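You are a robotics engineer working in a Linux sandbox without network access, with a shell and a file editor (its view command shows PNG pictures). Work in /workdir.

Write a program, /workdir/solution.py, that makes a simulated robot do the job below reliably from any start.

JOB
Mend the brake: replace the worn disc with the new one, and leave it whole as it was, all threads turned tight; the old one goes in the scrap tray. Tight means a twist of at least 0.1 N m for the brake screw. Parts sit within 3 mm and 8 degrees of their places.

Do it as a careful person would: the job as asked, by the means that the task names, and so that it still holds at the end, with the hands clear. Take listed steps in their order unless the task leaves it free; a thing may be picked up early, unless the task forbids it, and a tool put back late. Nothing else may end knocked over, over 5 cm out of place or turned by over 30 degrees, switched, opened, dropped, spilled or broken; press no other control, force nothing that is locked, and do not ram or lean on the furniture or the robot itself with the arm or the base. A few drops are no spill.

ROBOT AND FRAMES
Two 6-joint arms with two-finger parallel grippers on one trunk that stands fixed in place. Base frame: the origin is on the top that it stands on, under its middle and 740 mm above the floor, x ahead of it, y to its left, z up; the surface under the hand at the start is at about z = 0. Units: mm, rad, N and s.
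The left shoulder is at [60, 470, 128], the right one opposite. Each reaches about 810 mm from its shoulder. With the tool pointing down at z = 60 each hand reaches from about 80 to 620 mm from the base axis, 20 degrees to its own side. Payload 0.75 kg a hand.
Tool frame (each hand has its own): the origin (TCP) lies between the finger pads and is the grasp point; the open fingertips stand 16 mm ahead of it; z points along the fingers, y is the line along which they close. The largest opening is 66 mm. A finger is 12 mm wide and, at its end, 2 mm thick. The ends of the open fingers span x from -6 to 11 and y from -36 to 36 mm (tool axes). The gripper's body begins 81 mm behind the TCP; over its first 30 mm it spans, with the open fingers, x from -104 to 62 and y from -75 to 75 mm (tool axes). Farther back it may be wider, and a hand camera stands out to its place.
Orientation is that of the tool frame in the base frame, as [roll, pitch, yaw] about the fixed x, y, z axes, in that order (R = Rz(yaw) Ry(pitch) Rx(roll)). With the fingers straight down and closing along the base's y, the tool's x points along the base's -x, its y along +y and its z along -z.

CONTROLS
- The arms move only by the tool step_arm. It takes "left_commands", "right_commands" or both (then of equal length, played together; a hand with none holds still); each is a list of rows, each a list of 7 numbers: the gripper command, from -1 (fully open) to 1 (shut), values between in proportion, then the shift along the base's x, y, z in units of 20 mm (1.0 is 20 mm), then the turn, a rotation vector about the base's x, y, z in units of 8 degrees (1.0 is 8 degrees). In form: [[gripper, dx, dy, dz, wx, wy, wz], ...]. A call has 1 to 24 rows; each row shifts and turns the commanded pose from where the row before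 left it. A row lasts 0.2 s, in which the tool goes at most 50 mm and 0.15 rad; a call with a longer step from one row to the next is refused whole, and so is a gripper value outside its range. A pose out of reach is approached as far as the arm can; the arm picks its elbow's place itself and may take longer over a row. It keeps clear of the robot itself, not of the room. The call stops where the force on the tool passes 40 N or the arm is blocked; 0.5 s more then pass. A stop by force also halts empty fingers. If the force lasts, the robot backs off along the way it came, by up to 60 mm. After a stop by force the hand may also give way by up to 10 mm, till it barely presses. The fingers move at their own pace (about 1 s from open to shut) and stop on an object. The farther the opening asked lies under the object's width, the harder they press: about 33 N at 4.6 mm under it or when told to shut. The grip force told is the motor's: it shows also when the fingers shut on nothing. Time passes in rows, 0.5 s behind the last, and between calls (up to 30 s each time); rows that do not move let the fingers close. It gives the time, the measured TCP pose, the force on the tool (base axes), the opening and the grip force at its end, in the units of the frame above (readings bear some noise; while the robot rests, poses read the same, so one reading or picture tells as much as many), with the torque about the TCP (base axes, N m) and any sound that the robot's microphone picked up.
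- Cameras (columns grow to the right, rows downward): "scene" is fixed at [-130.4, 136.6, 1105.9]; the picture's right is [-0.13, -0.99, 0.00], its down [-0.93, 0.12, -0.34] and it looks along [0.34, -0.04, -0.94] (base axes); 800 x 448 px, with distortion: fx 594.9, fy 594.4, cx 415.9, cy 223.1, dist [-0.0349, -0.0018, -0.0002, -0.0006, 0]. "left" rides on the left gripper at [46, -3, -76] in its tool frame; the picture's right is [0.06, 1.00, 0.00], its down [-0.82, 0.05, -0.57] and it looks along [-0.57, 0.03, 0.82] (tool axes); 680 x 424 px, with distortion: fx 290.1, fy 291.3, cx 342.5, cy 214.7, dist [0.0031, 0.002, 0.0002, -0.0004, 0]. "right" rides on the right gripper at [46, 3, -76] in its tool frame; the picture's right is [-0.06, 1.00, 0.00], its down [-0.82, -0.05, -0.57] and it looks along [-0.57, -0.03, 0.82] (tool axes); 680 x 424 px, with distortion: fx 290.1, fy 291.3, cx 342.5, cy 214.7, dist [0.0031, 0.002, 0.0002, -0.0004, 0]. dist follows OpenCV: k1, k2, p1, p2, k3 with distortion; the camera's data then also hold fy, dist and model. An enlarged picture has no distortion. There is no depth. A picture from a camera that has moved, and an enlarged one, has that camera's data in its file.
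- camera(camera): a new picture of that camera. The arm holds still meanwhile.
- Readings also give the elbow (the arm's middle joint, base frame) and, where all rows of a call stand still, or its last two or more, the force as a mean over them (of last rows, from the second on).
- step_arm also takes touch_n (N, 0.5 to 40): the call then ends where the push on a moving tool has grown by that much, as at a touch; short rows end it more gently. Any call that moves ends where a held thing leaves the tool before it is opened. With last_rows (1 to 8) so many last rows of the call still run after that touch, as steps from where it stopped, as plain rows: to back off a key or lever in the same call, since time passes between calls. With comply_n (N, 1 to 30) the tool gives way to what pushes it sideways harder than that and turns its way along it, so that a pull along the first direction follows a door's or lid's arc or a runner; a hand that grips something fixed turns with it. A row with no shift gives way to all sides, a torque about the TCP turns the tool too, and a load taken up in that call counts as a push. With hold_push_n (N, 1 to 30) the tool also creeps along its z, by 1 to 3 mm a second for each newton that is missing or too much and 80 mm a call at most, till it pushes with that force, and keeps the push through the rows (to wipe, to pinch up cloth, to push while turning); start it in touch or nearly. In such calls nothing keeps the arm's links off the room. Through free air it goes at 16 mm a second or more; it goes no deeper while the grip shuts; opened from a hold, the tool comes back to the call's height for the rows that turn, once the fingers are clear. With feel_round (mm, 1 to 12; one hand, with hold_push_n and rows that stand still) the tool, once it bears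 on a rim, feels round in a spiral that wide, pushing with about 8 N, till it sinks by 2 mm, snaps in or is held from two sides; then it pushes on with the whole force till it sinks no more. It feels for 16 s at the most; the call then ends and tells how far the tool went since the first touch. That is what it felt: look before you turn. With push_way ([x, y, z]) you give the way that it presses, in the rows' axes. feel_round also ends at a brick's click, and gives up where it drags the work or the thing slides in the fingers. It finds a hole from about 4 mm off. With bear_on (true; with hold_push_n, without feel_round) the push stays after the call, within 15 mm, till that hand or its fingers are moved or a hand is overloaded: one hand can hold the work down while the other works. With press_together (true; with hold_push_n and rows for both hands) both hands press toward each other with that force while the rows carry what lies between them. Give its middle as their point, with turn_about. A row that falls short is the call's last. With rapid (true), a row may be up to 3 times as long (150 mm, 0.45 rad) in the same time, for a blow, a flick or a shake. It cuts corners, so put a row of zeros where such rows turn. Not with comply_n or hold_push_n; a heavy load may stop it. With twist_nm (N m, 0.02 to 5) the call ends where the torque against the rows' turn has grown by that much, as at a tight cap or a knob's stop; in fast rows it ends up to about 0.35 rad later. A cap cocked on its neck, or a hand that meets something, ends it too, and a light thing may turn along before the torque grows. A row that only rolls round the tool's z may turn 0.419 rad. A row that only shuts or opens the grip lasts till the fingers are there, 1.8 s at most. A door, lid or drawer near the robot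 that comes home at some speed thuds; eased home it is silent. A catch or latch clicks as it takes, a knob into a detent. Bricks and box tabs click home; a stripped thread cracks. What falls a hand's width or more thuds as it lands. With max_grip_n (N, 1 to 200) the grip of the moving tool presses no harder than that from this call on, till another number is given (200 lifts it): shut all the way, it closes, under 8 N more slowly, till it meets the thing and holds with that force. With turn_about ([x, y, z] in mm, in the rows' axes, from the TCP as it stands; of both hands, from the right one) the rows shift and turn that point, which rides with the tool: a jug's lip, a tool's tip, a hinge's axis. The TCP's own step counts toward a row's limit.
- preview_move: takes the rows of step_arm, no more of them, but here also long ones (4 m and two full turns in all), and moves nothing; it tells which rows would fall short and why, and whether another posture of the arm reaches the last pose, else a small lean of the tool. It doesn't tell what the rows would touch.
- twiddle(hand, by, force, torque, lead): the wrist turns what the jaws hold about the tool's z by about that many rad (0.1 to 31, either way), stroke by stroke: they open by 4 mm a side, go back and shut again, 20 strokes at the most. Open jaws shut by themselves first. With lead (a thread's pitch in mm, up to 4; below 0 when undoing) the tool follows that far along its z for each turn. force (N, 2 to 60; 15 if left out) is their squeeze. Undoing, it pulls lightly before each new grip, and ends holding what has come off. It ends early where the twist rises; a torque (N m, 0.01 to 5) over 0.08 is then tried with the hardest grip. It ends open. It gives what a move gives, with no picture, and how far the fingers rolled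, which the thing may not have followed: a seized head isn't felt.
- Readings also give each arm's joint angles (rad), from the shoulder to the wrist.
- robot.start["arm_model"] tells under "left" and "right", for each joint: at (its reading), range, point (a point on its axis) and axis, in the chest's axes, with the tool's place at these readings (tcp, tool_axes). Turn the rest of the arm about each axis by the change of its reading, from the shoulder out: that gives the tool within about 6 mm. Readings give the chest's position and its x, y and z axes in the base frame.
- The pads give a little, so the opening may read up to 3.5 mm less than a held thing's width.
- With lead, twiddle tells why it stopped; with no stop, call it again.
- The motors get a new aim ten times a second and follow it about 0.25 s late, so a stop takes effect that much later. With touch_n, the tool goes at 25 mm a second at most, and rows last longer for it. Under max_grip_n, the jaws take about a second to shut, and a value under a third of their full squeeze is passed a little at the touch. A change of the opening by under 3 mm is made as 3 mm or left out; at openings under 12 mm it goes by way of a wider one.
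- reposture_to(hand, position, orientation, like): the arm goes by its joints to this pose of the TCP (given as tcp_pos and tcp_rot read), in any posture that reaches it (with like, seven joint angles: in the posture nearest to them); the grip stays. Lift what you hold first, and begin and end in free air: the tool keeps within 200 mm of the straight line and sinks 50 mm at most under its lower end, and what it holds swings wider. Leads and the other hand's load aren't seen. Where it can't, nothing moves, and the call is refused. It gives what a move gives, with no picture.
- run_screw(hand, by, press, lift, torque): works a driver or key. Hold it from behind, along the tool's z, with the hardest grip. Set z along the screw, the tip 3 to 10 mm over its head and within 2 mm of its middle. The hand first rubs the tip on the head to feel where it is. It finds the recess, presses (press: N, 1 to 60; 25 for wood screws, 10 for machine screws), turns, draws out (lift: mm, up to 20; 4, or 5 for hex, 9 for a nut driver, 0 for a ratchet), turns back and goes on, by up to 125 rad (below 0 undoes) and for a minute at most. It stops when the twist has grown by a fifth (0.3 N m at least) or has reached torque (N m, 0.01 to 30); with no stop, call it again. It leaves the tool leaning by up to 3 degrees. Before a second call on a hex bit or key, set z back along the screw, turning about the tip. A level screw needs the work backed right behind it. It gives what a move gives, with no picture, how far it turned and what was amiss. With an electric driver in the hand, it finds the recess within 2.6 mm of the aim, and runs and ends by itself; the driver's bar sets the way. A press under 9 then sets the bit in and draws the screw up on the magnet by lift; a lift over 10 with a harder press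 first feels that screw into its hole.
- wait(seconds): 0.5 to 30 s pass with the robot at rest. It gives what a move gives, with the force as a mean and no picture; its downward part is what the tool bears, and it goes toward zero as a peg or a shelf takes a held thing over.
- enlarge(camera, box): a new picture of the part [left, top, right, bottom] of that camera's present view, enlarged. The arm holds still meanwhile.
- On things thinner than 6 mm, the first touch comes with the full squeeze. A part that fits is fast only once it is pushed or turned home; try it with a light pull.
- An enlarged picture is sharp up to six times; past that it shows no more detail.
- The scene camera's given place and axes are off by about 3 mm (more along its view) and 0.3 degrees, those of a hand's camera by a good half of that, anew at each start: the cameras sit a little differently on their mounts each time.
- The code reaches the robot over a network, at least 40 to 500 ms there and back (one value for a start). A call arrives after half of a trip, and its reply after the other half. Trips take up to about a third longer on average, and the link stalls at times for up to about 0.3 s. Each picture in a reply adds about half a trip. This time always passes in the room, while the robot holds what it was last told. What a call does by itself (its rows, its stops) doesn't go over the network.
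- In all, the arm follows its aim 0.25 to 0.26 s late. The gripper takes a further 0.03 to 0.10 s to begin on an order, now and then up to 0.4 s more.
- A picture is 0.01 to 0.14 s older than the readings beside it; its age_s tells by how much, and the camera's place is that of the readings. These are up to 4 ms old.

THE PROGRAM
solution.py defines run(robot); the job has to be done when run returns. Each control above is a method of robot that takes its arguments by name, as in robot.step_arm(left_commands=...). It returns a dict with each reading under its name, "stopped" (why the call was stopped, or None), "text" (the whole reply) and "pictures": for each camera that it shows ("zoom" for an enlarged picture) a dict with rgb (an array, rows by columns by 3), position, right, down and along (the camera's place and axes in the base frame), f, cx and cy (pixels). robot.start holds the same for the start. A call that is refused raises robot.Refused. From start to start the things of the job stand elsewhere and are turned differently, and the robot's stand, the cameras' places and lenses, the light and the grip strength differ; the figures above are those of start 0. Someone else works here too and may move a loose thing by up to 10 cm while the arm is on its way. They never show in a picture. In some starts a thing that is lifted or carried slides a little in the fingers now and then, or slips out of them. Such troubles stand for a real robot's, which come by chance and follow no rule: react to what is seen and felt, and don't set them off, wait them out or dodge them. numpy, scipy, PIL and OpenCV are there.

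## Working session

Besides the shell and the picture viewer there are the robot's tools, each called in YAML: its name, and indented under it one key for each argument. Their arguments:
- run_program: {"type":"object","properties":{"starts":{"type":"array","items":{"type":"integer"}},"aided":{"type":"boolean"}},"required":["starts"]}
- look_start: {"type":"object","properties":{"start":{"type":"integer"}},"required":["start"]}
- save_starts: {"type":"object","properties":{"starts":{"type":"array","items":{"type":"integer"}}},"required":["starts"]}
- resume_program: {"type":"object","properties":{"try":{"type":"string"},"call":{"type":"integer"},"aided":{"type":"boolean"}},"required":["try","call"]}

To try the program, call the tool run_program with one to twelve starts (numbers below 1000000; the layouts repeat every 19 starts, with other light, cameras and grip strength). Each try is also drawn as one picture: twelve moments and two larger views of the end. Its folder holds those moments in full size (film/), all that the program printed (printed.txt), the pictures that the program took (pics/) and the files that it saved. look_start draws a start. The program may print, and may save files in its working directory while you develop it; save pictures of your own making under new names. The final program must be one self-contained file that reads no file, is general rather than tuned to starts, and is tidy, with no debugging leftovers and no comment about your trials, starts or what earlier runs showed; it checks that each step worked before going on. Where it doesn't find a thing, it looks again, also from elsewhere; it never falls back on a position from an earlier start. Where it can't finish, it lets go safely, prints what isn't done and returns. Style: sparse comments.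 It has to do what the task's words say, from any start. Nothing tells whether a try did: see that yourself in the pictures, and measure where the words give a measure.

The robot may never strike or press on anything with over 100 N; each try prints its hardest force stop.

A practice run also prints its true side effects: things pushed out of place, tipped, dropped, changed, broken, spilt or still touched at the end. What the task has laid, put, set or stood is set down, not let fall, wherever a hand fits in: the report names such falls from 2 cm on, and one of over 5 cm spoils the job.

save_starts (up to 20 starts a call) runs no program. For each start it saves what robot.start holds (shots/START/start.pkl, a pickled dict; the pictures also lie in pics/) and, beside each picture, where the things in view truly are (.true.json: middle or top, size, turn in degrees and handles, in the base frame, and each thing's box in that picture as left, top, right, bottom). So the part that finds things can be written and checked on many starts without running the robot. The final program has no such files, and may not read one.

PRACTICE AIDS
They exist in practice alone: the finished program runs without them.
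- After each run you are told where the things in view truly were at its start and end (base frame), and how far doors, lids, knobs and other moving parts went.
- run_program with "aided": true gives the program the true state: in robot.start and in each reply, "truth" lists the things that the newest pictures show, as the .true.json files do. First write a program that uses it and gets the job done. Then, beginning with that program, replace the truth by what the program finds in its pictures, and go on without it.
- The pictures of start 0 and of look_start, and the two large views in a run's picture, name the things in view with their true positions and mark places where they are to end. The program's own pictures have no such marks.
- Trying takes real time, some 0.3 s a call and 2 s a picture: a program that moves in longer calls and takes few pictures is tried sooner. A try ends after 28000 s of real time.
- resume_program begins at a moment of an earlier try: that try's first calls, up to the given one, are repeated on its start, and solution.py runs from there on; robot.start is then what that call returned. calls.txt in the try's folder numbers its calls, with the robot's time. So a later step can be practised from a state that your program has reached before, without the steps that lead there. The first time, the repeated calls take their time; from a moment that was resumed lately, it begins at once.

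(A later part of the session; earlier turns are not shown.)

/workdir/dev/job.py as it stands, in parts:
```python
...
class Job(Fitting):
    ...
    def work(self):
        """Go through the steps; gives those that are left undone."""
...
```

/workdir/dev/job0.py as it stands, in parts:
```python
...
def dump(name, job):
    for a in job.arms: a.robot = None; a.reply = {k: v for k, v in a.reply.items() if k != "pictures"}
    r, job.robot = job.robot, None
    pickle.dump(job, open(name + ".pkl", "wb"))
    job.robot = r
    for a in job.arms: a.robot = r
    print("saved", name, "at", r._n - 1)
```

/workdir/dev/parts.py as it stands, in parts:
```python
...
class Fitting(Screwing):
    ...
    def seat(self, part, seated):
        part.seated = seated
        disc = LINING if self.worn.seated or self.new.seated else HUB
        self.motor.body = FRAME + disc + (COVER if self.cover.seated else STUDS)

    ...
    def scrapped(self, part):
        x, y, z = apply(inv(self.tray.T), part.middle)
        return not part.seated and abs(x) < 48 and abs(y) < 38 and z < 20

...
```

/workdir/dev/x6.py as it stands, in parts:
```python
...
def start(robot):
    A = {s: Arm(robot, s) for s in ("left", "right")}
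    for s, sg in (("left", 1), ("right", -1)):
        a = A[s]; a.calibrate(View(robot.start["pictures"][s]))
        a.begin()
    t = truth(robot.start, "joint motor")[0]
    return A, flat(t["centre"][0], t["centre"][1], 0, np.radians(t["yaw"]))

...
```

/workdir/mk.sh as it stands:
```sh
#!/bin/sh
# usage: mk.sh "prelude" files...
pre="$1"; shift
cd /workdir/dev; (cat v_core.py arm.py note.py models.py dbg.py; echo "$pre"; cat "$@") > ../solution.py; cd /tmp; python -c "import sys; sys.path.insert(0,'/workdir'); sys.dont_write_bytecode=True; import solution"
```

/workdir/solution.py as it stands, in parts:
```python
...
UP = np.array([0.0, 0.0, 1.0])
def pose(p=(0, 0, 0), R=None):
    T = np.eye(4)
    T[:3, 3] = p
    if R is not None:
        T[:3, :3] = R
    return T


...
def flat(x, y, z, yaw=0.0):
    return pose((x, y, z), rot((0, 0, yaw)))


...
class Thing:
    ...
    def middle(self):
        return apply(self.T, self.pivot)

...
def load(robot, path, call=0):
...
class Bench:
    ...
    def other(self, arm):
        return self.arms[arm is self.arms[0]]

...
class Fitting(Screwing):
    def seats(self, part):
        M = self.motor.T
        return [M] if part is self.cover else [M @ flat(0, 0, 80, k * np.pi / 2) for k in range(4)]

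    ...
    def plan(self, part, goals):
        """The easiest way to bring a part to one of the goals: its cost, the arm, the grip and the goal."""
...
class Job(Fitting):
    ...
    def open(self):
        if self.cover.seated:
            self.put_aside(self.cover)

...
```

```bash
cd /workdir; cat > dev/t30.py <<'EOF'
import sys, pickle, time, os; os.chdir('/tmp'); sys.path.insert(0,'/workdir'); sys.dont_write_bytecode=True
import solution as S
from solution import *
S.log=print
L=pickle.load(open('/workdir/dev/layouts.pkl','rb'))
class R: pass
for k in sorted(L):
    r=R(); r.start=pickle.load(open(f'/workdir/shots/{k}/start.pkl','rb'))
    if k==0: job=Job(r)
    g=lambda n,z=0: flat(*L[k][n]['centre'][:2],z,np.radians(L[k][n]['yaw']))
    M=job.motor.T=g('joint motor'); job.tray.T=g('scrap tray'); job.new.T=g('new disc',L[k]['new disc']['centre'][2])
    job.driver.T=(g('cross screwdriver',24) if 'cross screwdriver' in L[k] else flat(-200,0,24))@pose((102,0,0),np.c_[UP,(0,1,0),(-1,0,0)])
    job.worn.seated=job.cover.seated=True
    print('--',k, job.new.middle, job.driver.middle); t=time.time()
    free = job.arms[int(job.new.middle[1] < 0 and job.tray.middle[1] > 0)]
    job.other(free).load = job.driver
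    job.plan(job.new,[job.new.T])
    job.other(free).load = None
    job.plan(job.cover,[M])
    job.cover.seated=False; job.cover.T=flat(-300,0,-84)
    job.plan(job.worn,[job.tray.T@flat(0,0,8,a) for a in np.radians(range(0,360,20))])
    job.worn.seated=False; job.worn.T=job.tray.T
    job.plan(job.new,job.seats(job.new))
    print('   %.1fs'%(time.time()-t))
EOF
python dev/t30.py
```

```text
-- 0 [ 15. 154.  13.] [195.02 307.95  24.  ]
plan new disc 3.65 left lean 36 cam [-0.8  -0.08  0.59] [ 15. 154.  13.]
plan cover 1.38 left lean 32 cam [-0.37 -0.76  0.53] [146. -77.  88.]
plan worn disc 0.18 right lean 12 cam [-0.5   0.84  0.21] [ 114. -255.    8.]
plan new disc 2.65 left lean 36 cam [-0.73 -0.35  0.59] [146. -77.  80.]
   0.1s
-- 1 [ 9. 98. 10.] [195.02 299.95  24.  ]
plan new disc 5.18 left lean 52 cam [ 0.59  0.18 -0.79] [ 9. 98. 10.]
plan cover 2.13 right lean 0 cam [0.05 1.   0.  ] [253. -59.  88.]
plan worn disc 0.95 right lean 0 cam [0. 1. 0.] [ 133. -247.    8.]
plan new disc 6.49 left lean 48 cam [ 0.53  0.4  -0.74] [253. -59.  80.]
   0.5s
-- 2 [ 77. 192.  13.] [217.77 316.14  24.  ]
plan new disc 0.51 left lean 20 cam [-0.93  0.16  0.34] [ 77. 192.  13.]
plan cover 0.00 right lean 0 cam [ 0.57 -0.82  0.  ] [189. -62.  88.]
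plan worn disc 0.00 right lean 0 cam [-0.26 -0.97  0.  ] [ 137. -269.    8.]
plan new disc 0.73 left lean 24 cam [-0.59 -0.7   0.41] [189. -62.  80.]
   0.1s
-- 3 [177. -72.  12.] [-248.    0.   24.]
plan new disc 0.02 right lean 4 cam [-0.05  1.    0.07] [177. -72.  12.]
plan cover 0.26 left lean 12 cam [ 0.02 -0.98  0.21] [163.  96.  88.]
plan worn disc 0.02 left lean 4 cam [-0.53 -0.85  0.07] [113. 279.   8.]
plan new disc 0.86 left lean 16 cam [ 0.94  0.22 -0.28] [163.  96.  80.]
   0.3s
-- 4 [-32. 234.  13.] [112.98 271.95  24.  ]
plan new disc 5.26 left lean 52 cam [ 0.62  0.02 -0.79] [-32. 234.  13.]
plan cover 1.71 left lean 28 cam [-0.39 -0.79  0.47] [125.  18.  88.]
plan worn disc 1.31 right lean 32 cam [-0.49  0.69  0.53] [  12. -242.    8.]
plan new disc inf
   0.2s
-- 5 [ 17. 151.  13.] [146.32 259.53  24.  ]
plan new disc 3.65 left lean 36 cam [-0.81 -0.03  0.59] [ 17. 151.  13.]
plan cover 0.73 left lean 24 cam [-0.28 -0.87  0.41] [165. -39.  88.]
plan worn disc 0.51 right lean 20 cam [-0.2   0.92  0.34] [  48. -288.    8.]
plan new disc 4.22 left lean 36 cam [ 0.79  0.17 -0.59] [165. -39.  80.]
   0.2s
-- 6 [ 227. -175.   13.] [  70.8  -252.81   24.  ]
plan new disc 0.00 right lean 0 cam [1.   0.05 0.  ] [ 227. -175.   13.]
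plan cover 0.76 left lean 16 cam [ 0.8  -0.54  0.28] [230.  48.  88.]
plan worn disc 0.00 left lean 0 cam [ 1.   -0.02  0.  ] [172. 226.   8.]
plan new disc 0.80 right lean 16 cam [0.81 0.52 0.28] [230.  48.  80.]
   0.3s
-- 7 [ 39. 188.  13.] [173.49 293.41  24.  ]
plan new disc 1.00 left lean 28 cam [-0.82 -0.32  0.47] [ 39. 188.  13.]
plan cover 0.70 left lean 16 cam [-0.74 -0.62  0.28] [144.   2.  88.]
plan worn disc 0.33 right lean 16 cam [-0.96  0.    0.28] [  61. -293.    8.]
plan new disc 2.21 left lean 28 cam [-0.87 -0.17  0.47] [144.   2.  80.]
   0.1s
-- 8 [ 25. 151.  13.] [202.16 233.99  24.  ]
plan new disc 1.65 left lean 36 cam [-0.8  -0.13  0.59] [ 25. 151.  13.]
plan cover 1.13 left lean 24 cam [-0.51 -0.76  0.41] [151. -54.  88.]
plan worn disc 0.18 right lean 12 cam [-0.98  0.02  0.21] [  71. -281.    8.]
plan new disc 2.93 left lean 36 cam [-0.81  0.01  0.59] [151. -54.  80.]
   0.1s
-- 9 [ 82. 196.  13.] [219.82 293.82  24.  ]
plan new disc 0.33 left lean 16 cam [-0.95 -0.15  0.28] [ 82. 196.  13.]
plan cover 0.96 left lean 12 cam [-0.52 -0.83  0.21] [171. -14.  88.]
plan worn disc 0.23 right lean 8 cam [-0.99 -0.02  0.14] [ 132. -247.    8.]
plan new disc 0.51 left lean 20 cam [-0.92  0.18  0.34] [171. -14.  80.]
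   0.1s
-- 10 [  60. -206.   13.] [-248.    0.   24.]
plan new disc 0.73 right lean 24 cam [-0.66  0.63  0.41] [  60. -206.   13.]
plan cover 0.73 left lean 24 cam [-0.34 -0.85  0.41] [130.  51.  88.]
plan worn disc 0.33 left lean 16 cam [-0.91 -0.3   0.28] [ 88. 235.   8.]
plan new disc 2.65 right lean 36 cam [-0.48  0.65  0.59] [130.  51.  80.]
   0.1s
-- 11 [ 97. 243.  13.] [224.49 309.41  24.  ]
plan new disc 0.08 left lean 8 cam [-0.99  0.    0.14] [ 97. 243.  13.]
plan cover 1.56 left lean 12 cam [ 0.77 -0.6   0.21] [240. -23.  88.]
plan worn disc 0.12 right lean 8 cam [0.99 0.09 0.14] [ 112. -242.    8.]
plan new disc 0.62 left lean 8 cam [-0.86 -0.5   0.14] [240. -23.  80.]
   0.4s
-- 12 [ 290. -132.   13.] [  92.51 -285.93   24.  ]
plan new disc 1.42 right lean 32 cam [ 0.85 -0.03  0.53] [ 290. -132.   13.]
plan cover 0.08 left lean 0 cam [ 0.6 -0.8  0. ] [189.  84.  88.]
plan worn disc 0.00 left lean 0 cam [ 0.64 -0.77  0.  ] [178. 250.   8.]
plan new disc 1.79 right lean 24 cam [ 0.85 -0.34  0.41] [189.  84.  80.]
   0.5s
-- 13 [ 92. 244.  13.] [219.51 281.93  24.  ]
plan new disc 0.18 left lean 12 cam [-0.9   0.38  0.21] [ 92. 244.  13.]
plan cover 1.08 left lean 28 cam [-0.43 -0.77  0.47] [144. -50.  88.]
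plan worn disc 0.33 right lean 16 cam [-0.45  0.85  0.28] [ 114. -243.    8.]
plan new disc 0.86 left lean 20 cam [-0.75 -0.57  0.34] [144. -50.  80.]
   0.1s
-- 14 [ 267. -206.    4.] [-248.    0.   24.]
plan new disc 0.57 right lean 20 cam [ 0.94 -0.02  0.34] [ 267. -206.    4.]
plan cover 1.31 right lean 28 cam [-0.36  0.81  0.47] [143.  27.  88.]
plan worn disc 0.33 left lean 16 cam [-0.62 -0.74  0.28] [141. 290.   8.]
plan new disc 1.24 right lean 20 cam [ 0.92 -0.18  0.34] [143.  27.  80.]
   0.4s
-- 15 [ 290. -154.    4.] [  15.82 -286.82   24.  ]
plan new disc 1.48 right lean 32 cam [0.85 0.04 0.53] [ 290. -154.    4.]
plan cover 0.93 right lean 16 cam [-0.38  0.88  0.28] [173.  19.  88.]
plan worn disc 0.33 left lean 16 cam [-0.22 -0.94  0.28] [138. 289.   8.]
plan new disc 2.04 right lean 12 cam [0.98 0.05 0.21] [173.  19.  80.]
   0.6s
-- 16 [14. 98. 10.] [210.32 287.53  24.  ]
plan new disc 4.54 left lean 48 cam [ 0.62  0.24 -0.74] [14. 98. 10.]
plan cover 0.59 right lean 20 cam [-0.34  0.88  0.34] [153. -14.  88.]
plan worn disc 0.38 right lean 16 cam [-0.54  0.8   0.28] [ 120. -267.    8.]
plan new disc 4.84 left lean 48 cam [ 0.62  0.24 -0.74] [153. -14.  80.]
   0.1s
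-- 17 [12. 89.  9.] [221.32 278.97  24.  ]
plan new disc 5.18 left lean 52 cam [ 0.57  0.24 -0.79] [12. 89.  9.]
plan cover 0.20 right lean 0 cam [-0.42  0.91  0.  ] [179. -75.  88.]
plan worn disc 0.00 right lean 0 cam [-0.37  0.93  0.  ] [ 122. -278.    8.]
plan new disc 5.54 left lean 48 cam [ 0.62  0.26 -0.74] [179. -75.  80.]
   0.1s
-- 18 [265.  15.   4.] [205.49 309.41  24.  ]
plan new disc 1.69 left lean 4 cam [ 0.99 -0.09  0.07] [265.  15.   4.]
plan cover 2.36 left lean 36 cam [-0.32 -0.74  0.59] [112.  29.  88.]
plan worn disc 1.65 right lean 36 cam [-0.5   0.64  0.59] [ 120. -241.    8.]
plan new disc 2.86 left lean 20 cam [0.24 0.91 0.34] [112.  29.  80.]
   0.8s
```

```bash
cd /workdir; python -m pyflakes solution.py 2>&1 | head; cat > dev/x26.py <<'EOF'


def run(robot):
    import pickle
    p = "/workdir/runs/053_start9/scrapped.pkl"
    state, arms, things, start = pickle.load(open(p, "rb"))
    state["rack"] = None
    pickle.dump((state, arms, things, start), open("/workdir/runs/053_start9/scrapped2.pkl", "wb"))
    job = load(robot, "053_start9/scrapped2", 316)
    job.seat(job.worn, False); job.seat(job.cover, False)
    FIRST[0] = 5
    print(job.work())
EOF
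./mk.sh "" bench.py screws.py parts.py job.py x26.py && python - <<'EOF'
import pickle
p = "/workdir/runs/053_start9/scrapped.pkl"
state, arms, things, start = pickle.load(open(p, "rb"))
state["rack"] = None
pickle.dump((state, arms, things, start), open("/workdir/runs/053_start9/scrapped2.pkl", "wb"))
EOF
cat > dev/x26.py <<'EOF'


def run(robot):
    job = load(robot, "053_start9/scrapped2", 316)
    job.seat(job.worn, False); job.seat(job.cover, False)
    FIRST[0] = 5
    print(job.work())
EOF
./mk.sh "" bench.py screws.py parts.py job.py x26.py
```

```text
python3.13: No module named pyflakes
```

resume_program:
  try: "053_start9"
  call: 316
  aided: true

```text
start 9: the program ran to its end; ended at 1169 s after 420 calls; force stops 0; side effects: br plate is still touched; br magnet is still touched; picture: runs/055_start9/film.png
truly, at the start (base frame, mm): joint motor middle [171.0, -14.0, 52.0], turned -129.0 degrees; new disc middle [82.0, 196.0, 13.0], turned 149.0 degrees; pressure plate middle [171.0, -14.0, 88.0], turned -129.0 degrees; green magnet housing middle [171.0, -14.0, 102.0], turned -129.0 degrees; brake screw middle [192.0, 13.0, 96.0], turned -129.0 degrees; brake screw middle [149.0, -40.0, 96.0], turned -129.0 degrees; worn disc middle [171.0, -14.0, 80.0], turned -129.0 degrees; scrap tray top [132.0, -247.0, 4.0], turned -94.0 degrees; brake leaflet middle [446.0, -2.0, 133.0], turned -82.0 degrees; scrap tray middle [132.0, -247.0, 15.0], turned -94.0 degrees; cross screwdriver middle [224.0, 246.0, 24.0], turned -85.0 degrees; repair board middle [145.0, 239.0, 9.0], turned -85.0 degrees
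truly, at the end (base frame, mm): joint motor middle [171.0, -14.0, 52.0], turned -129.0 degrees; new disc middle [171.0, -14.0, 80.0], turned 141.0 degrees; pressure plate middle [150.0, 232.0, 51.0], turned -130.0 degrees; green magnet housing middle [150.0, 231.0, 65.0], turned -130.0 degrees; brake screw middle [172.0, 257.0, 59.0], turned 127.0 degrees; brake screw middle [128.0, 205.0, 59.0], turned 146.0 degrees; worn disc middle [130.0, -241.0, 8.0], turned -94.0 degrees; scrap tray top [129.0, -242.0, 4.0], turned -93.0 degrees; repair board middle [145.0, 239.0, 9.0], turned -85.0 degrees; cross screwdriver middle [225.0, 244.0, 24.0], turned -85.0 degrees; brake leaflet middle [446.0, -2.0, 133.0], turned -82.0 degrees; scrap tray middle [129.0, -242.0, 15.0], turned -93.0 degrees
   settle unsettled [ 0.22 -1.1  -1.69] [-0.75 -0.56  0.09] bias [ -1.62 -16.64  18.26  15.21 -27.    -5.96]
fitting the new disc: the new disc was missed
   settle unsettled [-0.06  0.15 -0.34] [ 0.22  0.41 -0.19] bias [ -0.46 -21.58  15.71  10.85  -8.18  -2.63]
saved step6 at 404 t 665.8
   settle unsettled [ 0.4  -0.27 -2.35] [-0.33 -0.71 -0.1 ] bias [  8.85 -17.43  19.     0.31 -27.    13.5 ]
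putting the cover back: the cover was missed
   settle unsettled [ 1.49 -3.66  1.26] [-1.3  -1.37  0.48] bias [  9.43 -19.72  19.    -4.03 -27.    21.02]
   settle unsettled [ 0.98 -2.9   1.98] [-1.68 -0.75  0.11] bias [  9.12 -18.93  18.96   0.39 -27.    15.86]
putting the cover back: the cover was missed
   settle unsettled [-0.98  2.08 -2.51] [0.04 0.11 0.37] bias [  8.75 -26.42  19.    -1.27 -27.    11.1 ]
putting the cover back: a place is out of reach
   !! 1006.9 stopped in row 3 (left hand): the force on the tool changed by as much as was asked; the commanded pose now lies on the row's line, as far along as the tool got []
   settle unsettled [ 0.89 -0.95  0.81] [-0.26  0.25 -0.47] bias [ 0.61 -9.98 -0.86  1.54  0.56 -2.4 ]
putting the cover back: a place is out of reach
['putting the cover back', 'tightening the screws', 'putting the driver back']
```

```bash
cd /workdir; grep -v "^  File\|^    [a-z^~]\|Traceback" runs/055_start9/log.txt | cut -c1-190 | head -120
```

```text
plan new disc 0.33 left lean 16 cam [-0.94  0.19  0.28] [170.77 -13.77  80.  ]
plan new disc 0.33 left lean 16 cam [-0.94  0.19  0.28] [170.77 -13.77  80.  ]
  fit new disc 1.00 133 [ 85.33 199.99  10.82] [-0.5   5.1  -0.21] [-1.24  0.06 -0.51]
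  fit new disc 1.00 232 [ 85.1  200.12  11.29] [-0.23  0.13  0.47] [ 0.33 -0.13 -0.08]
take new disc [ 1.53 -4.78  0.09] [-2.37 -1.16  0.25] [-2.   3.3  3.1] 581.4
TROUBLE fitting the new disc the new disc was missed 581.4
    ("fitting the new disc", lambda: self.mount(self.new)),
                                     ~~~~~~~~~~^^^^^^^^^^
             ~~~~~~~~~^^^^^^^^^^^^^^^^^^^^^^^^
<run_path>.Failed: the new disc was missed
  fit motor 0.80 222 [169.74 -13.14  90.36] [28.97  0.63  0.36] [-0.88 -0.42  0.05]
  fit cover 0.96 301 [157.16 229.37  11.66] [ 5.08 -2.05  7.66] [ 0.08 -0.8  36.9 ]
  fit worn disc 1.00 204 [ 85.66 194.99  11.12] [ 15.18 -13.41   1.12] [ 0.22 -0.45  8.29]
  fit new disc 1.00 206 [ 86.07 194.75  10.88] [ 3.59 -1.51  0.88] [ 0.49  0.16 -7.09]
  fit driver 0.93 154 [214.59 295.31  27.9 ] [ 8.84 -0.12  3.9 ] [2.08 3.42 8.7 ]
  fit tray 0.58 359 [ 101.82 -211.31   42.26] [-16.12  38.45  17.26] [  0.43  -0.64 141.58]
plan new disc 0.33 left lean 16 cam [-0.94  0.18  0.28] [170.77 -13.77  80.  ]
plan new disc 0.33 left lean 16 cam [-0.94  0.18  0.28] [170.77 -13.77  80.  ]
  fit new disc 1.00 134 [ 85.12 199.89  10.8 ] [-0.94  5.14 -0.08] [-1.55  0.01 -0.67]
plan new disc 1.99 left lean 16 cam [ 0.64  0.71 -0.29] [170.77 -13.77  80.  ]
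  fit new disc 1.00 158 [ 85.07 199.36  10.  ] [-0.05 -0.53 -0.8 ] [ 2.18 -0.68 -0.  ]
  fit new disc 1.00 281 [ 84.84 199.78  11.26] [-0.23  0.42  1.26] [-0.13 -0.11 -0.01]
take new disc [-0.1  -2.74 -0.94] [-0.71 -0.09 -0.14] [-1.  -0.5  2.2] 620.4
   gripped 44.8 [ 0.2  -3.08 -0.04] [-0.83 -0.13  0.  ] [-0.4   0.85  3.33]
   lifted [0. 0. 0.] [0. 0. 0.] [-0.4   0.85  3.33]
  fit new disc 1.00 294 [ 81.93 203.24  49.84] [-1.88  0.94  0.27] [-0.22 -0.04  0.11]
  fit new disc 1.00 139 [120.56  43.74 135.99] [-0.03  0.09 -0.07] [-0.04  0.19 -0.51]
  fit motor 0.92 203 [171.44 -12.47  89.67] [ 0.68  1.31 -0.33] [ 0.81 -0.28 -0.22]
  fit new disc 1.00 207 [170.25 -14.79 116.89] [-0.01 -0.07 -0.02] [-0.   -0.21  0.5 ]
  fit motor 0.66 120 [169.78 -15.5   90.77] [-0.99 -1.73  0.77] [-0.07  0.02  0.21]
  fit new disc 1.00 208 [171.   -13.35 112.44] [ 0.   -0.01 -0.01] [-0.01  0.   -0.05]
  fit motor 0.64 119 [170.16 -12.79  89.93] [-0.61  0.98 -0.07] [0.02 0.   0.06]
  fit motor 0.96 183 [168.57 -13.2   88.86] [-2.2   0.57 -1.14] [-1.25  0.    0.11]
hover [ -0.06   0.15 -32.34] [ 0.22  0.41 -0.19] 649.9
  fit new disc 1.00 208 [170.41 -14.39 102.15] [ 0.  0. -0.] [0.02 0.01 0.05]
  fit motor 1.00 199 [171.57 -14.13  89.47] [ 0.81 -0.36 -0.53] [ 0.13 -0.03 -0.11]
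   sunk [  1.18   0.2  -22.68] [-0.55  0.12 -0.42] [-0.7  2.   1.2]
  fit new disc 0.97 202 [170.41 -14.03  92.74] [ 0.01 -0.02 -0.02] [-0.01  0.07 -0.33]
  fit motor 0.98 273 [171.01 -13.66  90.23] [0.24 0.11 0.23] [ 0.01 -0.01  0.07]
  fit new disc 0.98 204 [170.99 -14.21  92.2 ] [-0.02  0.02 -0.  ] [ 0.01 -0.02 -0.11]
  fit motor 0.97 280 [170.47 -13.81  90.09] [-0.29 -0.04  0.09] [ 0.11  0.01 -0.12]
hover [  0.09   0.32 -12.01] [ 0.28  0.23 -0.09] 657.5
  fit new disc 0.92 187 [170.88 -13.23  82.84] [0.07 0.   0.02] [ 0.14  0.02 -0.03]
  fit motor 0.93 311 [170.73 -13.81  90.02] [-0.04 -0.03  0.02] [-0.09 -0.01  0.14]
   sunk [-0.15 -0.64 -2.82] [-0.86 -0.01 -0.03] [-1.2  2.2  1.6]
  fit new disc 0.89 178 [170.97 -13.19  80.52] [-0.    0.03  0.03] [0.01 0.   0.24]
  fit motor 0.93 343 [170.73 -13.73  90.07] [-0.03  0.05  0.07] [ 0.05 -0.02 -0.1 ]
   seated [-0.24 -0.61 -0.45] [-1.14 -0.12 -0.52] [-0.6  3.4  5.1]
  fit motor 0.94 442 [171.43 -14.07  89.58] [ 0.66 -0.29 -0.42] [0.22 0.03 0.07]
  fit new disc 0.95 182 [171.04 -13.81  80.19] [ 0.27 -0.04  0.19] [ 0.97 -0.37  0.1 ]
   left (array([0.23, 0.14, 0.19]), array([ 0.97, -0.37,  0.1 ])) [('joint', [171.0, -14.0, 52.0], -129.0, 0), ('new d', [171.0, -14.0, 80.0], 141.0, 0), ('press', [153.0, 230.0, 13.0], -129
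saved step6 at 404 t 665.8
plan cover 0.62 left lean 12 cam [-0.41 -0.89  0.2 ] [170.77 -13.77  88.  ]
plan cover 0.62 left lean 12 cam [-0.41 -0.89  0.2 ] [170.77 -13.77  88.  ]
  fit cover 0.88 119 [155.12 232.42  11.16] [-2.04  3.05 -0.51] [-0.25  0.18 -1.87]
  fit cover 0.93 167 [154.68 232.61  12.11] [-0.43  0.19  0.95] [ 0.16  0.24 -0.26]
take cover [ 3.04 -4.37  0.45] [-2.09 -2.25  0.52] [-2.3  2.3  3.1] 689.1
TROUBLE putting the cover back the cover was missed 689.1
    ("putting the cover back", lambda: self.mount(self.cover)),
                                       ~~~~~~~~~~^^^^^^^^^^^^
             ~~~~~~~~~^^^^^^^^^^^^^^^^^^^^^^^^
<run_path>.Failed: the cover was missed
  fit motor 0.83 259 [170.03 -13.46  89.94] [29.27  0.32 -0.06] [ 0.4  -0.51  0.32]
  fit cover 0.96 306 [157.21 229.34  11.65] [ 5.16 -2.03  7.65] [ 0.07 -0.78 36.49]
  fit worn disc 0.40 89 [ 23.93 212.22  -4.9 ] [ 16.14   9.17 -14.9 ] [-9.99  2.66 82.09]
  fit worn disc 0.28 65 [146.6  349.81  28.22] [ -3.57 -13.49  18.22] [-1.52  7.55 73.94]
  fit worn disc 0.40 49 [ 290.62 -109.01   20.74] [-9.84  3.12 10.74] [ 2.81  2.   20.79]
  fit worn disc 0.23 53 [219.52 284.72   5.87] [-17.49 -15.79  -4.13] [ 2.68  1.82 -1.19]
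  fit worn disc 0.34 79 [199.35  19.84  -1.25] [  5.99  13.97 -11.25] [ 5.5   4.98 63.68]
  fit worn disc 0.40 38 [-60.62 -10.38  10.64] [-21.71 -21.48   0.64] [-1.23  1.29 17.48]
  fit worn disc 0.16 19 [-93.55 434.7    7.21] [15.07 -3.99 -2.79] [ 0.01  0.95 21.53]
  fit worn disc 0.25 63 [180.89  -3.67  17.72] [5.2  5.63 7.72] [ 2.67 -0.82 11.27]
  fit worn disc 0.23 64 [226.52 284.65  23.  ] [ -9.37 -16.71  13.  ] [-6.95  3.49 10.45]
  fit worn disc 0.17 37 [139.76 409.67  10.74] [-0.39 -1.83  0.74] [2.41 3.1  0.11]
  fit worn disc 0.23 43 [ 135.54 -426.66    9.08] [ -6.53 -25.22  -0.92] [ 2.72 -1.36  0.87]
  fit worn disc 0.31 85 [214.77 288.09   7.1 ] [-12.01  -6.78  -2.9 ] [-2.82  8.57 82.62]
  fit worn disc 0.25 60 [188.91 -13.24   9.25] [11.5  15.74 -0.75] [-6.18 -1.62 -0.25]
  fit worn disc 0.26 65 [227.45 285.38  12.55] [-12.72 -11.11   2.55] [ 0.84 -3.62 81.72]
  fit worn disc 0.38 36 [ 13.57 -47.93   7.2 ] [ 0.01  0.75 -2.8 ] [-3.15 -6.18 -0.13]
  fit worn disc 0.29 43 [407.24 -23.93  10.29] [-0.13 18.51  0.29] [-5.55 -2.34 42.73]
  fit worn disc 0.38 34 [ -50.84 -190.48    2.24] [-8.14 -1.85 -7.76] [0.49 0.72 7.5 ]
  fit worn disc 0.42 44 [  99.23 -304.17   12.31] [ 12.51 -15.2    2.31] [ 4.78 -3.41 29.47]
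  fit worn disc 0.28 33 [ 78.81 107.59   9.97] [ 2.07 -1.71 -0.03] [-16.1    0.47   0.67]
  fit worn disc 0.40 59 [165.11  69.41  26.66] [ 3.63  3.43 16.66] [ 5.5  -6.07 45.61]
  fit worn disc 0.44 47 [228.38 246.33  12.17] [-2.93 -1.67  2.17] [-1.11  0.63 17.51]
  fit worn disc 0.30 30 [211.08 353.46  19.62] [-9.02 14.31  9.62] [-2.01  0.45 82.05]
  fit worn disc 0.29 40 [410.94  82.55  26.96] [10.25  5.55 16.96] [ 1.71 -1.01  7.16]
  fit worn disc 0.35 84 [180.3  263.46  17.02] [12.96  1.82  7.02] [ 0.67 -6.54 30.  ]
  fit worn disc 0.20 62 [20.22 42.45 17.36] [-5.21 -4.44  7.36] [ 0.89 -0.28 -1.02]
  fit worn disc 0.25 47 [227.33 287.39  11.16] [ 7.48 -8.79  1.16] [-4.14 -0.02 12.58]
  fit worn disc 0.59 92 [ 24.42 -25.91   5.02] [ -0.34 -11.87  -4.98] [13.35 -0.95 61.97]
  fit worn disc 0.12 22 [145.69 435.63  13.88] [-5.33  6.49  3.88] [ 0.57  0.08 28.59]
  fit worn disc 0.32 43 [427.9  -31.04   5.15] [ 2.23  5.79 -4.85] [ 3.32  1.55 28.06]
  fit worn disc 0.28 58 [86.35 96.24  7.75] [-0.53 -0.22 -2.25] [-13.97  -0.82  -1.64]
  fit worn disc 0.39 54 [19.6  21.44 18.13] [1.44 0.07 8.13] [-3.1   6.79 69.13]
  fit worn disc 0.57 32 [152.79 -17.96  24.77] [ 13.61 -10.04  14.77] [-1.11 -0.   49.13]
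  fit worn disc 0.25 25 [411.05  41.73  16.26] [-8.06 -0.12  6.26] [-0.4  -3.33 80.51]
  fit worn disc 0.98 233 [ 127.41 -244.35   12.01] [-2.19  2.18  2.01] [1.94 1.89 3.63]
  fit driver 0.92 153 [214.23 295.43  28.08] [8.46 0.01 4.08] [2.13 3.45 8.71]
  fit tray 0.61 374 [ 102.14 -211.74   42.04] [-15.84  38.23  17.04] [  0.42  -0.63 141.44]
plan cover 0.62 left lean 12 cam [-0.41 -0.89  0.2 ] [170.77 -13.77  88.  ]
plan cover 0.62 left lean 12 cam [-0.41 -0.89  0.2 ] [170.77 -13.77  88.  ]
  fit cover 0.91 127 [154.98 232.37  11.2 ] [-2.23  3.03 -0.44] [-0.16  0.24 -1.85]
  fit cover 0.91 167 [154.6  232.62  11.85] [-0.38  0.26  0.65] [ 0.12  0.1  -0.16]
take cover [ 2.54 -5.78  0.45] [-2.77 -1.42  0.06] [-2.5  4.1  2.2] 850.0
TROUBLE putting the cover back the cover was missed 850.0
    ("putting the cover back", lambda: self.mount(self.cover)),
                                       ~~~~~~~~~~^^^^^^^^^^^^
             ~~~~~~~~~^^^^^^^^^^^^^^^^^^^^^^^^
<run_path>.Failed: the cover was missed
  fit motor 0.84 262 [170.11 -13.51  89.9 ] [29.34  0.26 -0.1 ] [ 0.39 -0.52  0.31]
  fit cover 0.96 301 [157.21 229.36  11.64] [ 5.15 -2.04  7.64] [ 0.1  -0.82 36.76]
  fit worn disc 0.43 56 [ 296.74 -104.73   23.19] [-3.52  7.23 13.19] [-4.49  2.29 51.03]
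  fit worn disc 0.40 90 [ 25.72 213.83  -6.23] [ 17.94  10.74 -16.23] [-9.88  0.2  80.41]
  fit worn disc 0.22 54 [166.52 373.63   1.33] [16.43 10.34 -8.67] [ 2.03 -2.89  0.9 ]
  fit worn disc 0.40 104 [195.35   0.22  22.07] [ 2.02 -4.65 12.07] [-2.1  -3.24 -1.03]
  fit worn disc 0.39 37 [-61.74 -11.2   10.2 ] [-22.33 -21.72   0.2 ] [-0.82  1.7  18.73]
  fit worn disc 0.24 63 [228.44 282.61  23.39] [ -8.4  -17.81  13.39] [-3.44  2.48  0.08]
  fit worn disc 0.16 18 [-105.22  439.59   -2.39] [  4.77   1.04 -12.39] [-2.9   4.18 24.23]
  fit worn disc 0.23 57 [180.14  -3.18  16.68] [4.77 6.44 6.68] [ 1.58 -4.2  79.44]
```

View /workdir/runs/055_start9/film.png

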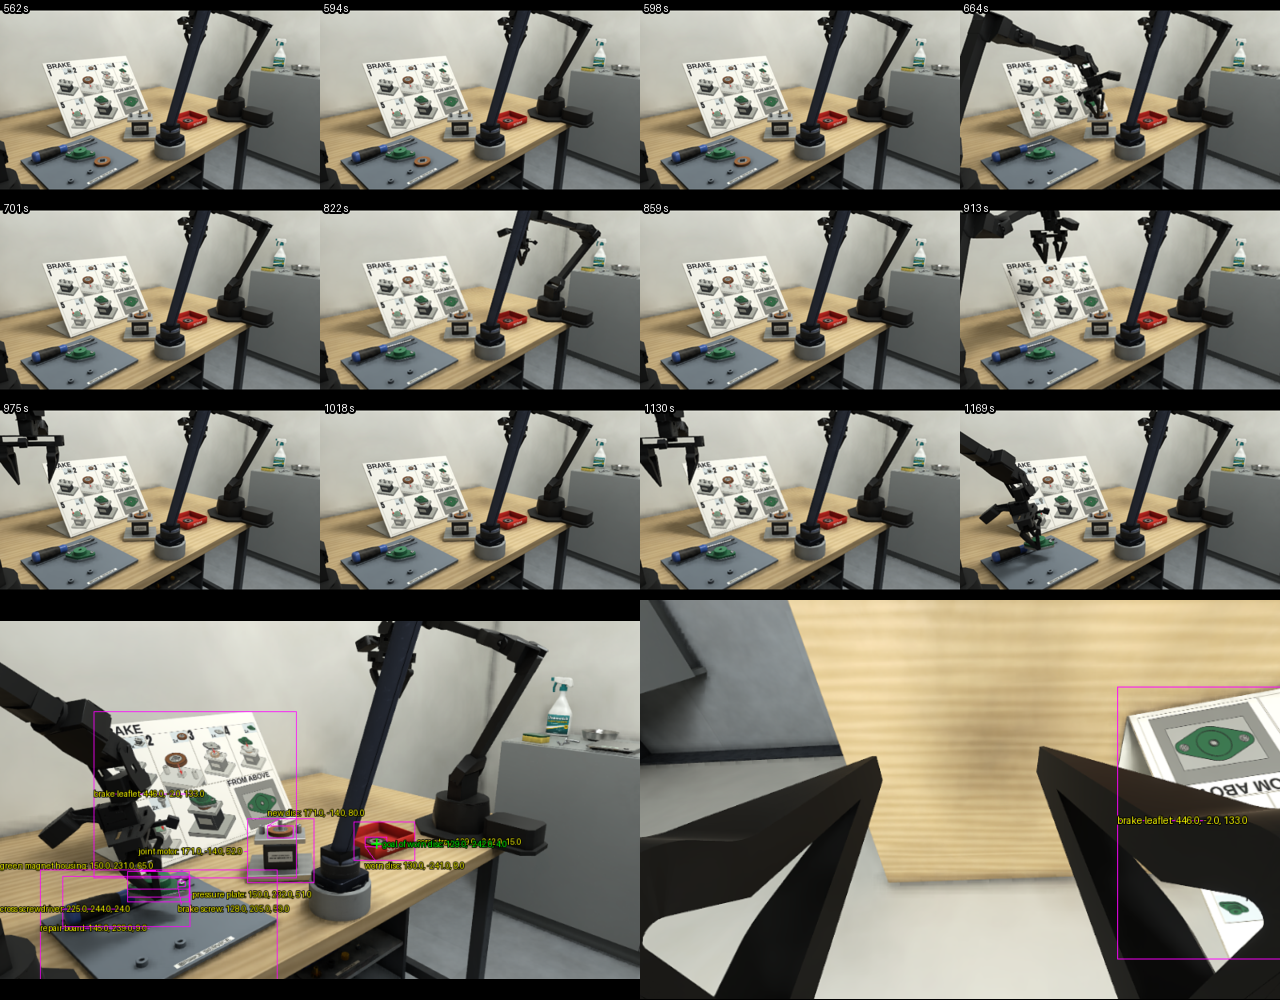

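```bash
cd /workdir; cat runs/0[3-5]*/printed.txt | grep '!!' | sed -E 's/^ *!! [0-9.]+ //; s/row [0-9]+/row N/; s/[0-9.]+ (N|mm|deg)/X \1/g' | cut -c1-260 | sort | uniq -c | sort -rn | head -30; grep -n "TROUBLE" -B6 runs/055_start9/log.txt | grep -v "worn disc" | tail -40 | cut -c1-170
```

```text
     24 None ['stops so far: 1, the hardest at X N']
     17 stopped in row N (right hand): the force on the tool passed its limit at X N (the readings are from after the stop); the commanded pose is now the measured one []
      7 None ["right hand out of reach, approached as far as the arm can: row N (row 1: the arm would meet the robot's body; short by X mm and 0.035 rad)"]
      5 None ["right hand out of reach, approached as far as the arm can: row N (row 1: the arm would meet the robot's body; short by X mm and 0.07 rad)"]
      4 stopped in row N (right hand): the held thing left the tool; the commanded pose is now the measured one []
      3 stopped in row N (left hand): the held thing left the tool; the commanded pose is now the measured one []
      3 None ["right hand out of reach, approached as far as the arm can: row N (row 1: the arm would meet the robot's body; short by X mm and 0.14 rad)"]
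      2 stopped in row N (right hand): the torque grew by the amount asked; the commanded pose is now the measured one []
      2 stopped in row N (left hand): the force on the tool changed by as much as was asked; the commanded pose now lies on the row's line, as far along as the tool got []
      2 None ["right hand out of reach, approached as far as the arm can: row N (row 2: the arm would meet the robot's body; short by X mm and 0.087 rad)"]
      2 None ["right hand out of reach, approached as far as the arm can: row N (row 2: the arm would meet the robot's body; short by X mm and 0.07 rad)"]
      2 None ["right hand out of reach, approached as far as the arm can: row N (row 2: the arm would meet the robot's body; short by X mm and 0.052 rad)"]
      2 None ["right hand out of reach, approached as far as the arm can: row N (row 1: the arm would meet the robot's body; short by X mm and 0.122 rad)"]
      2 None ["right hand out of reach, approached as far as the arm can: row N (row 1: the arm would meet the robot's body; short by X mm and 0.105 rad)"]
      2 None ["right hand out of reach, approached as far as the arm can: row N (row 1: the arm would meet the robot's body; short by X mm and 0.017 rad)"]
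      1 stopped in row N (right hand): the force on the tool changed by as much as was asked; the commanded pose now lies on the row's line, as far along as the tool got []
      1 stopped in row N (right hand): the arm was blocked (arm near the robot's body); the commanded pose is now the measured one ["right hand out of reach, approached as far as the arm can: row 12 (row 12: the arm would meet the robot's body; short by X mm and 0.07 
      1 stopped in row N (right hand): the arm was blocked (arm near the robot's body); the commanded pose is now the measured one ["right hand out of reach, approached as far as the arm can: row 1 (row 1: the arm would meet the robot's body; short by X mm and 0.122 r
      1 stopped in row N (left hand): the force on the tool passed its limit at X N (the readings are from after the stop); the commanded pose is now the measured one ['stops so far: 1, the hardest at X N']
      1 None ['right hand out of reach, approached as far as the arm can: row N (row 5: the arm is stretched; short by X mm and 0.401 rad)']
      1 None ['right hand out of reach, approached as far as the arm can: row N (row 1: the arm is stretched; short by X mm and 0.0 rad)']
      1 None ['right hand out of reach, approached as far as the arm can: row N (row 18: the arm is stretched; short by X mm and 0.14 rad)']
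      1 None ["right hand out of reach, approached as far as the arm can: row N (row 7: the arm would meet the robot's body; short by X mm and 0.07 rad)"]
      1 None ["right hand out of reach, approached as far as the arm can: row N (row 6: the arm would meet the robot's body; short by X mm and 0.087 rad)"]
      1 None ["right hand out of reach, approached as far as the arm can: row N (row 5: the arm would meet the robot's body; short by X mm and 0.367 rad)"]
      1 None ["right hand out of reach, approached as far as the arm can: row N (row 5: the arm would meet the robot's body; short by X mm and 0.314 rad)"]
      1 None ["right hand out of reach, approached as far as the arm can: row N (row 5: the arm would meet the robot's body; short by X mm and 0.209 rad)"]
      1 None ["right hand out of reach, approached as far as the arm can: row N (row 2: the arm would meet the robot's body; short by X mm and 0.349 rad)"]
      1 None ["right hand out of reach, approached as far as the arm can: row N (row 2: the arm would meet the robot's body; short by X mm and 0.209 rad)"]
      1 None ["right hand out of reach, approached as far as the arm can: row N (row 2: the arm would meet the robot's body; short by X mm and 0.192 rad)"]
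1-plan new disc 0.33 left lean 16 cam [-0.94  0.19  0.28] [170.77 -13.77  80.  ]
2-plan new disc 0.33 left lean 16 cam [-0.94  0.19  0.28] [170.77 -13.77  80.  ]
3-  fit new disc 1.00 133 [ 85.33 199.99  10.82] [-0.5   5.1  -0.21] [-1.24  0.06 -0.51]
4-  fit new disc 1.00 232 [ 85.1  200.12  11.29] [-0.23  0.13  0.47] [ 0.33 -0.13 -0.08]
5-take new disc [ 1.53 -4.78  0.09] [-2.37 -1.16  0.25] [-2.   3.3  3.1] 581.4
6:TROUBLE fitting the new disc the new disc was missed 581.4
--
61-saved step6 at 404 t 665.8
62-plan cover 0.62 left lean 12 cam [-0.41 -0.89  0.2 ] [170.77 -13.77  88.  ]
63-plan cover 0.62 left lean 12 cam [-0.41 -0.89  0.2 ] [170.77 -13.77  88.  ]
64-  fit cover 0.88 119 [155.12 232.42  11.16] [-2.04  3.05 -0.51] [-0.25  0.18 -1.87]
65-  fit cover 0.93 167 [154.68 232.61  12.11] [-0.43  0.19  0.95] [ 0.16  0.24 -0.26]
66-take cover [ 3.04 -4.37  0.45] [-2.09 -2.25  0.52] [-2.3  2.3  3.1] 689.1
67:TROUBLE putting the cover back the cover was missed 689.1
--
118-  fit tray 0.61 374 [ 102.14 -211.74   42.04] [-15.84  38.23  17.04] [  0.42  -0.63 141.44]
119-plan cover 0.62 left lean 12 cam [-0.41 -0.89  0.2 ] [170.77 -13.77  88.  ]
120-plan cover 0.62 left lean 12 cam [-0.41 -0.89  0.2 ] [170.77 -13.77  88.  ]
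121-  fit cover 0.91 127 [154.98 232.37  11.2 ] [-2.23  3.03 -0.44] [-0.16  0.24 -1.85]
122-  fit cover 0.91 167 [154.6  232.62  11.85] [-0.38  0.26  0.65] [ 0.12  0.1  -0.16]
123-take cover [ 2.54 -5.78  0.45] [-2.77 -1.42  0.06] [-2.5  4.1  2.2] 850.0
124:TROUBLE putting the cover back the cover was missed 850.0
--
167-  fit cover 0.89 122 [155.13 232.49  11.29] [-2.08  3.13 -0.35] [-0.07  0.32 -1.96]
168-  fit cover 0.90 160 [154.68 232.66  11.95] [-0.45  0.17  0.66] [ 0.08  0.13 -0.18]
169-take cover [ 2.39 -1.79 -1.02] [-2.17 -2.29  0.08] [-1.9  3.   0.4] 994.6
170-   gripped 49.1 [ 2.   -1.91 -1.11] [-2.2  -2.33  0.2 ] [-1.92  2.36  0.43]
171-   lifted [0. 0. 0.] [0. 0. 0.] [-1.92  2.36  0.43]
172-  fit cover 0.98 168 [151.75 234.41  51.25] [-2.25  0.82  0.53] [-0.05  0.27  1.39]
173:TROUBLE putting the cover back a place is out of reach 998.8
--
232-  fit cover 0.87 118 [158.19 229.01  12.07] [ 1.35  1.01 -0.78] [-0.31  0.05 -1.4 ]
233-  fit cover 0.92 160 [156.58 230.32  12.1 ] [-1.6   1.31  0.03] [ 0.38  0.22 -0.1 ]
234-take cover [ 1.34 -0.94 -0.4 ] [-0.94  0.23 -0.29] [-1.3  0.2  2.4] 1164.1
235-   gripped 49.3 [ 2.28 -0.78  0.1 ] [-0.98  0.19  0.12] [0.36 0.77 2.08]
236-   lifted [0. 0. 0.] [0. 0. 0.] [0.36 0.77 2.08]
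237-  fit cover 0.98 177 [151.99 233.65  50.1 ] [-2.47  0.52  0.43] [-0.01  0.05  0.12]
238:TROUBLE putting the cover back a place is out of reach 1168.5
```

```bash
cd /workdir; grep "tray" runs/051_start*/log.txt runs/053*/log.txt | cut -c1-160; grep -n "scene" runs/055_start9/calls.txt | head -12; cat dev/dv.py | head -60
```

```text
runs/051_start15/log.txt:  fit tray 0.77 381 [142.39 292.51  41.24] [ 3.33 -0.1  16.24] [-3.06 -0.83 -0.8 ]
runs/051_start15/log.txt:tray [138.44 293.86  25.  ] -89.07859528254066 3.1708483250329693
runs/051_start18/log.txt:  fit tray 0.93 513 [ 104.6  -198.96   58.42] [-15.35  32.22  33.42] [  0.75   0.12 173.62]
runs/051_start18/log.txt:tray [ 120.93 -235.77   25.  ] 88.47877172200856 0.4979794252477413
runs/051_start9/log.txt:  fit tray 0.60 369 [ 108.95 -220.87   39.08] [-12.21  31.63  14.08] [ -0.5    0.48 141.13]
runs/051_start9/log.txt:tray [ 133.38 -250.31   25.  ] 85.15885131096586 0.5280389046206821
import sys,json,glob,pickle,os
sys.path.insert(0,'/workdir/dev')
import numpy as np, cv2
from PIL import Image
np.set_printoptions(precision=2,suppress=True,linewidth=170)
def loadpic(f):
    f=f.replace('.png','').replace('.json','')
    d=json.load(open(f+'.json')); d['rgb']=np.array(Image.open(f+'.png').convert('RGB')); return d
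def draw(V,view,items,scale=1):
    im=cv2.resize(view.rgb,None,fx=scale,fy=scale,interpolation=cv2.INTER_CUBIC)
    cols=[(255,0,0),(255,0,255),(0,255,255),(255,255,0),(0,0,255)]
    for j,(T,body) in enumerate(items):
        X,uv,n,o=V.edge_points(view,T,body,[x for k,x in enumerate(items) if k!=j],gap=4)
        for u in ((uv+.5)*scale-.5).round().astype(int): im[u[1],u[0]]=cols[j%5]; im[u[1],min(u[0]+1,im.shape[1]-1)]=cols[j%5]
    return im
def mont(ims,n=2,w=700,f='/workdir/pics/v.png'):
    h=int(max(i.shape[0]*w/i.shape[1] for i in ims))
    out=np.zeros((h*((len(ims)+n-1)//n),w*n,3),np.uint8)
    for k,i in enumerate(ims):
        x=cv2.resize(i,(w,int(i.shape[0]*w/i.shape[1])),interpolation=cv2.INTER_AREA) if i.shape[1]!=w else i
        out[(k//n)*h:(k//n)*h+x.shape[0],(k%n)*w:(k%n+1)*w]=x
    Image.fromarray(out).save(f)
def fitdims(V,mk,d,keys,sets,reach=3,iters=4,verbose=True):
    """sets: list of [views, T]; joint fit of dims and poses by finite differences on matched edges"""
    from scipy.optimize import least_squares
    for it in range(iters):
        body=mk(d); data=[]
        for S in sets:
            S[1],s,c=V.fit_pose(S[0],body,S[1],(10,10,10,4,4,5),(reach,),pivot=(0,0,90))
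            rows,r,J,w=V.fit_pose.last
            cols=[]
            for k in keys:
                d2=dict(d);d2[k]+=0.1;b2=mk(d2);col=[]
                for view,C,X,found,normal,trust,owner in rows:
                    Tc=V.inv(C)@S[1];uv=view.project(V.apply(Tc,X));dd=np.zeros(len(X))
                    for i in np.unique(owner):
                        if body[i].points.shape==b2[i].points.shape and np.allclose(body[i].points,b2[i].points): continue
                        def sd(piece):
                            L=view.project(V.apply(Tc,piece.outline(Tc))).astype(np.float32)
                            return np.array([cv2.pointPolygonTest(L,(float(a),float(b)),True) for a,b in uv[owner==i]]),L.mean(0)
                        a,c0=sd(body[i]);b,_=sd(b2[i])
                        dd[owner==i]=(b-a)/0.1*np.sign(((uv[owner==i]-c0)*normal[owner==i]).sum(1))
                    col.append(dd)
                cols.append(np.concatenate(col))
            data.append((J,np.array(cols).T,r,w,s))
        H=np.eye(len(keys))*0.5;g=np.zeros(len(keys))
        for J,K,r,w,s in data:
            A=np.linalg.inv(J.T@(J*w[:,None])+np.eye(6)*1e-3);B=J.T@(K*w[:,None])
            H+=K.T@(K*w[:,None])-B.T@A@B;g+=K.T@(w*r)-B.T@A@(J.T@(w*r))
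        dl=np.linalg.solve(H,g)
        for k,x in zip(keys,dl): d[k]=d[k]+x
    if verbose: print(' '.join(f"{k}={d[k]:.2f}±{e:.2f}" for k,e in zip(keys,np.sqrt(np.diag(np.linalg.inv(H))))),np.array([x[4] for x in data]))
def bundle(V,mk,d,sets,reaches=(8,5,3,2),free=(0,1,2,3,4,5),sd=None):
    """d: dict of dims; sets: list of [view, C, T, others]; joint least squares on distances to the projected outlines"""
    from scipy.optimize import least_squares
    keys=list(d); x0=np.array([d[k] for k in keys],float); free=list(free)
    for reach in reaches:
        body=mk(d); data=[]
        for v,C,T,others in sets:
            X,uv,n,o=V.edge_points(v,V.inv(C)@T,body,[(V.inv(C)@To,b) for To,b in others]); off,st=V.nearest_edges(v,uv,n,reach)
```

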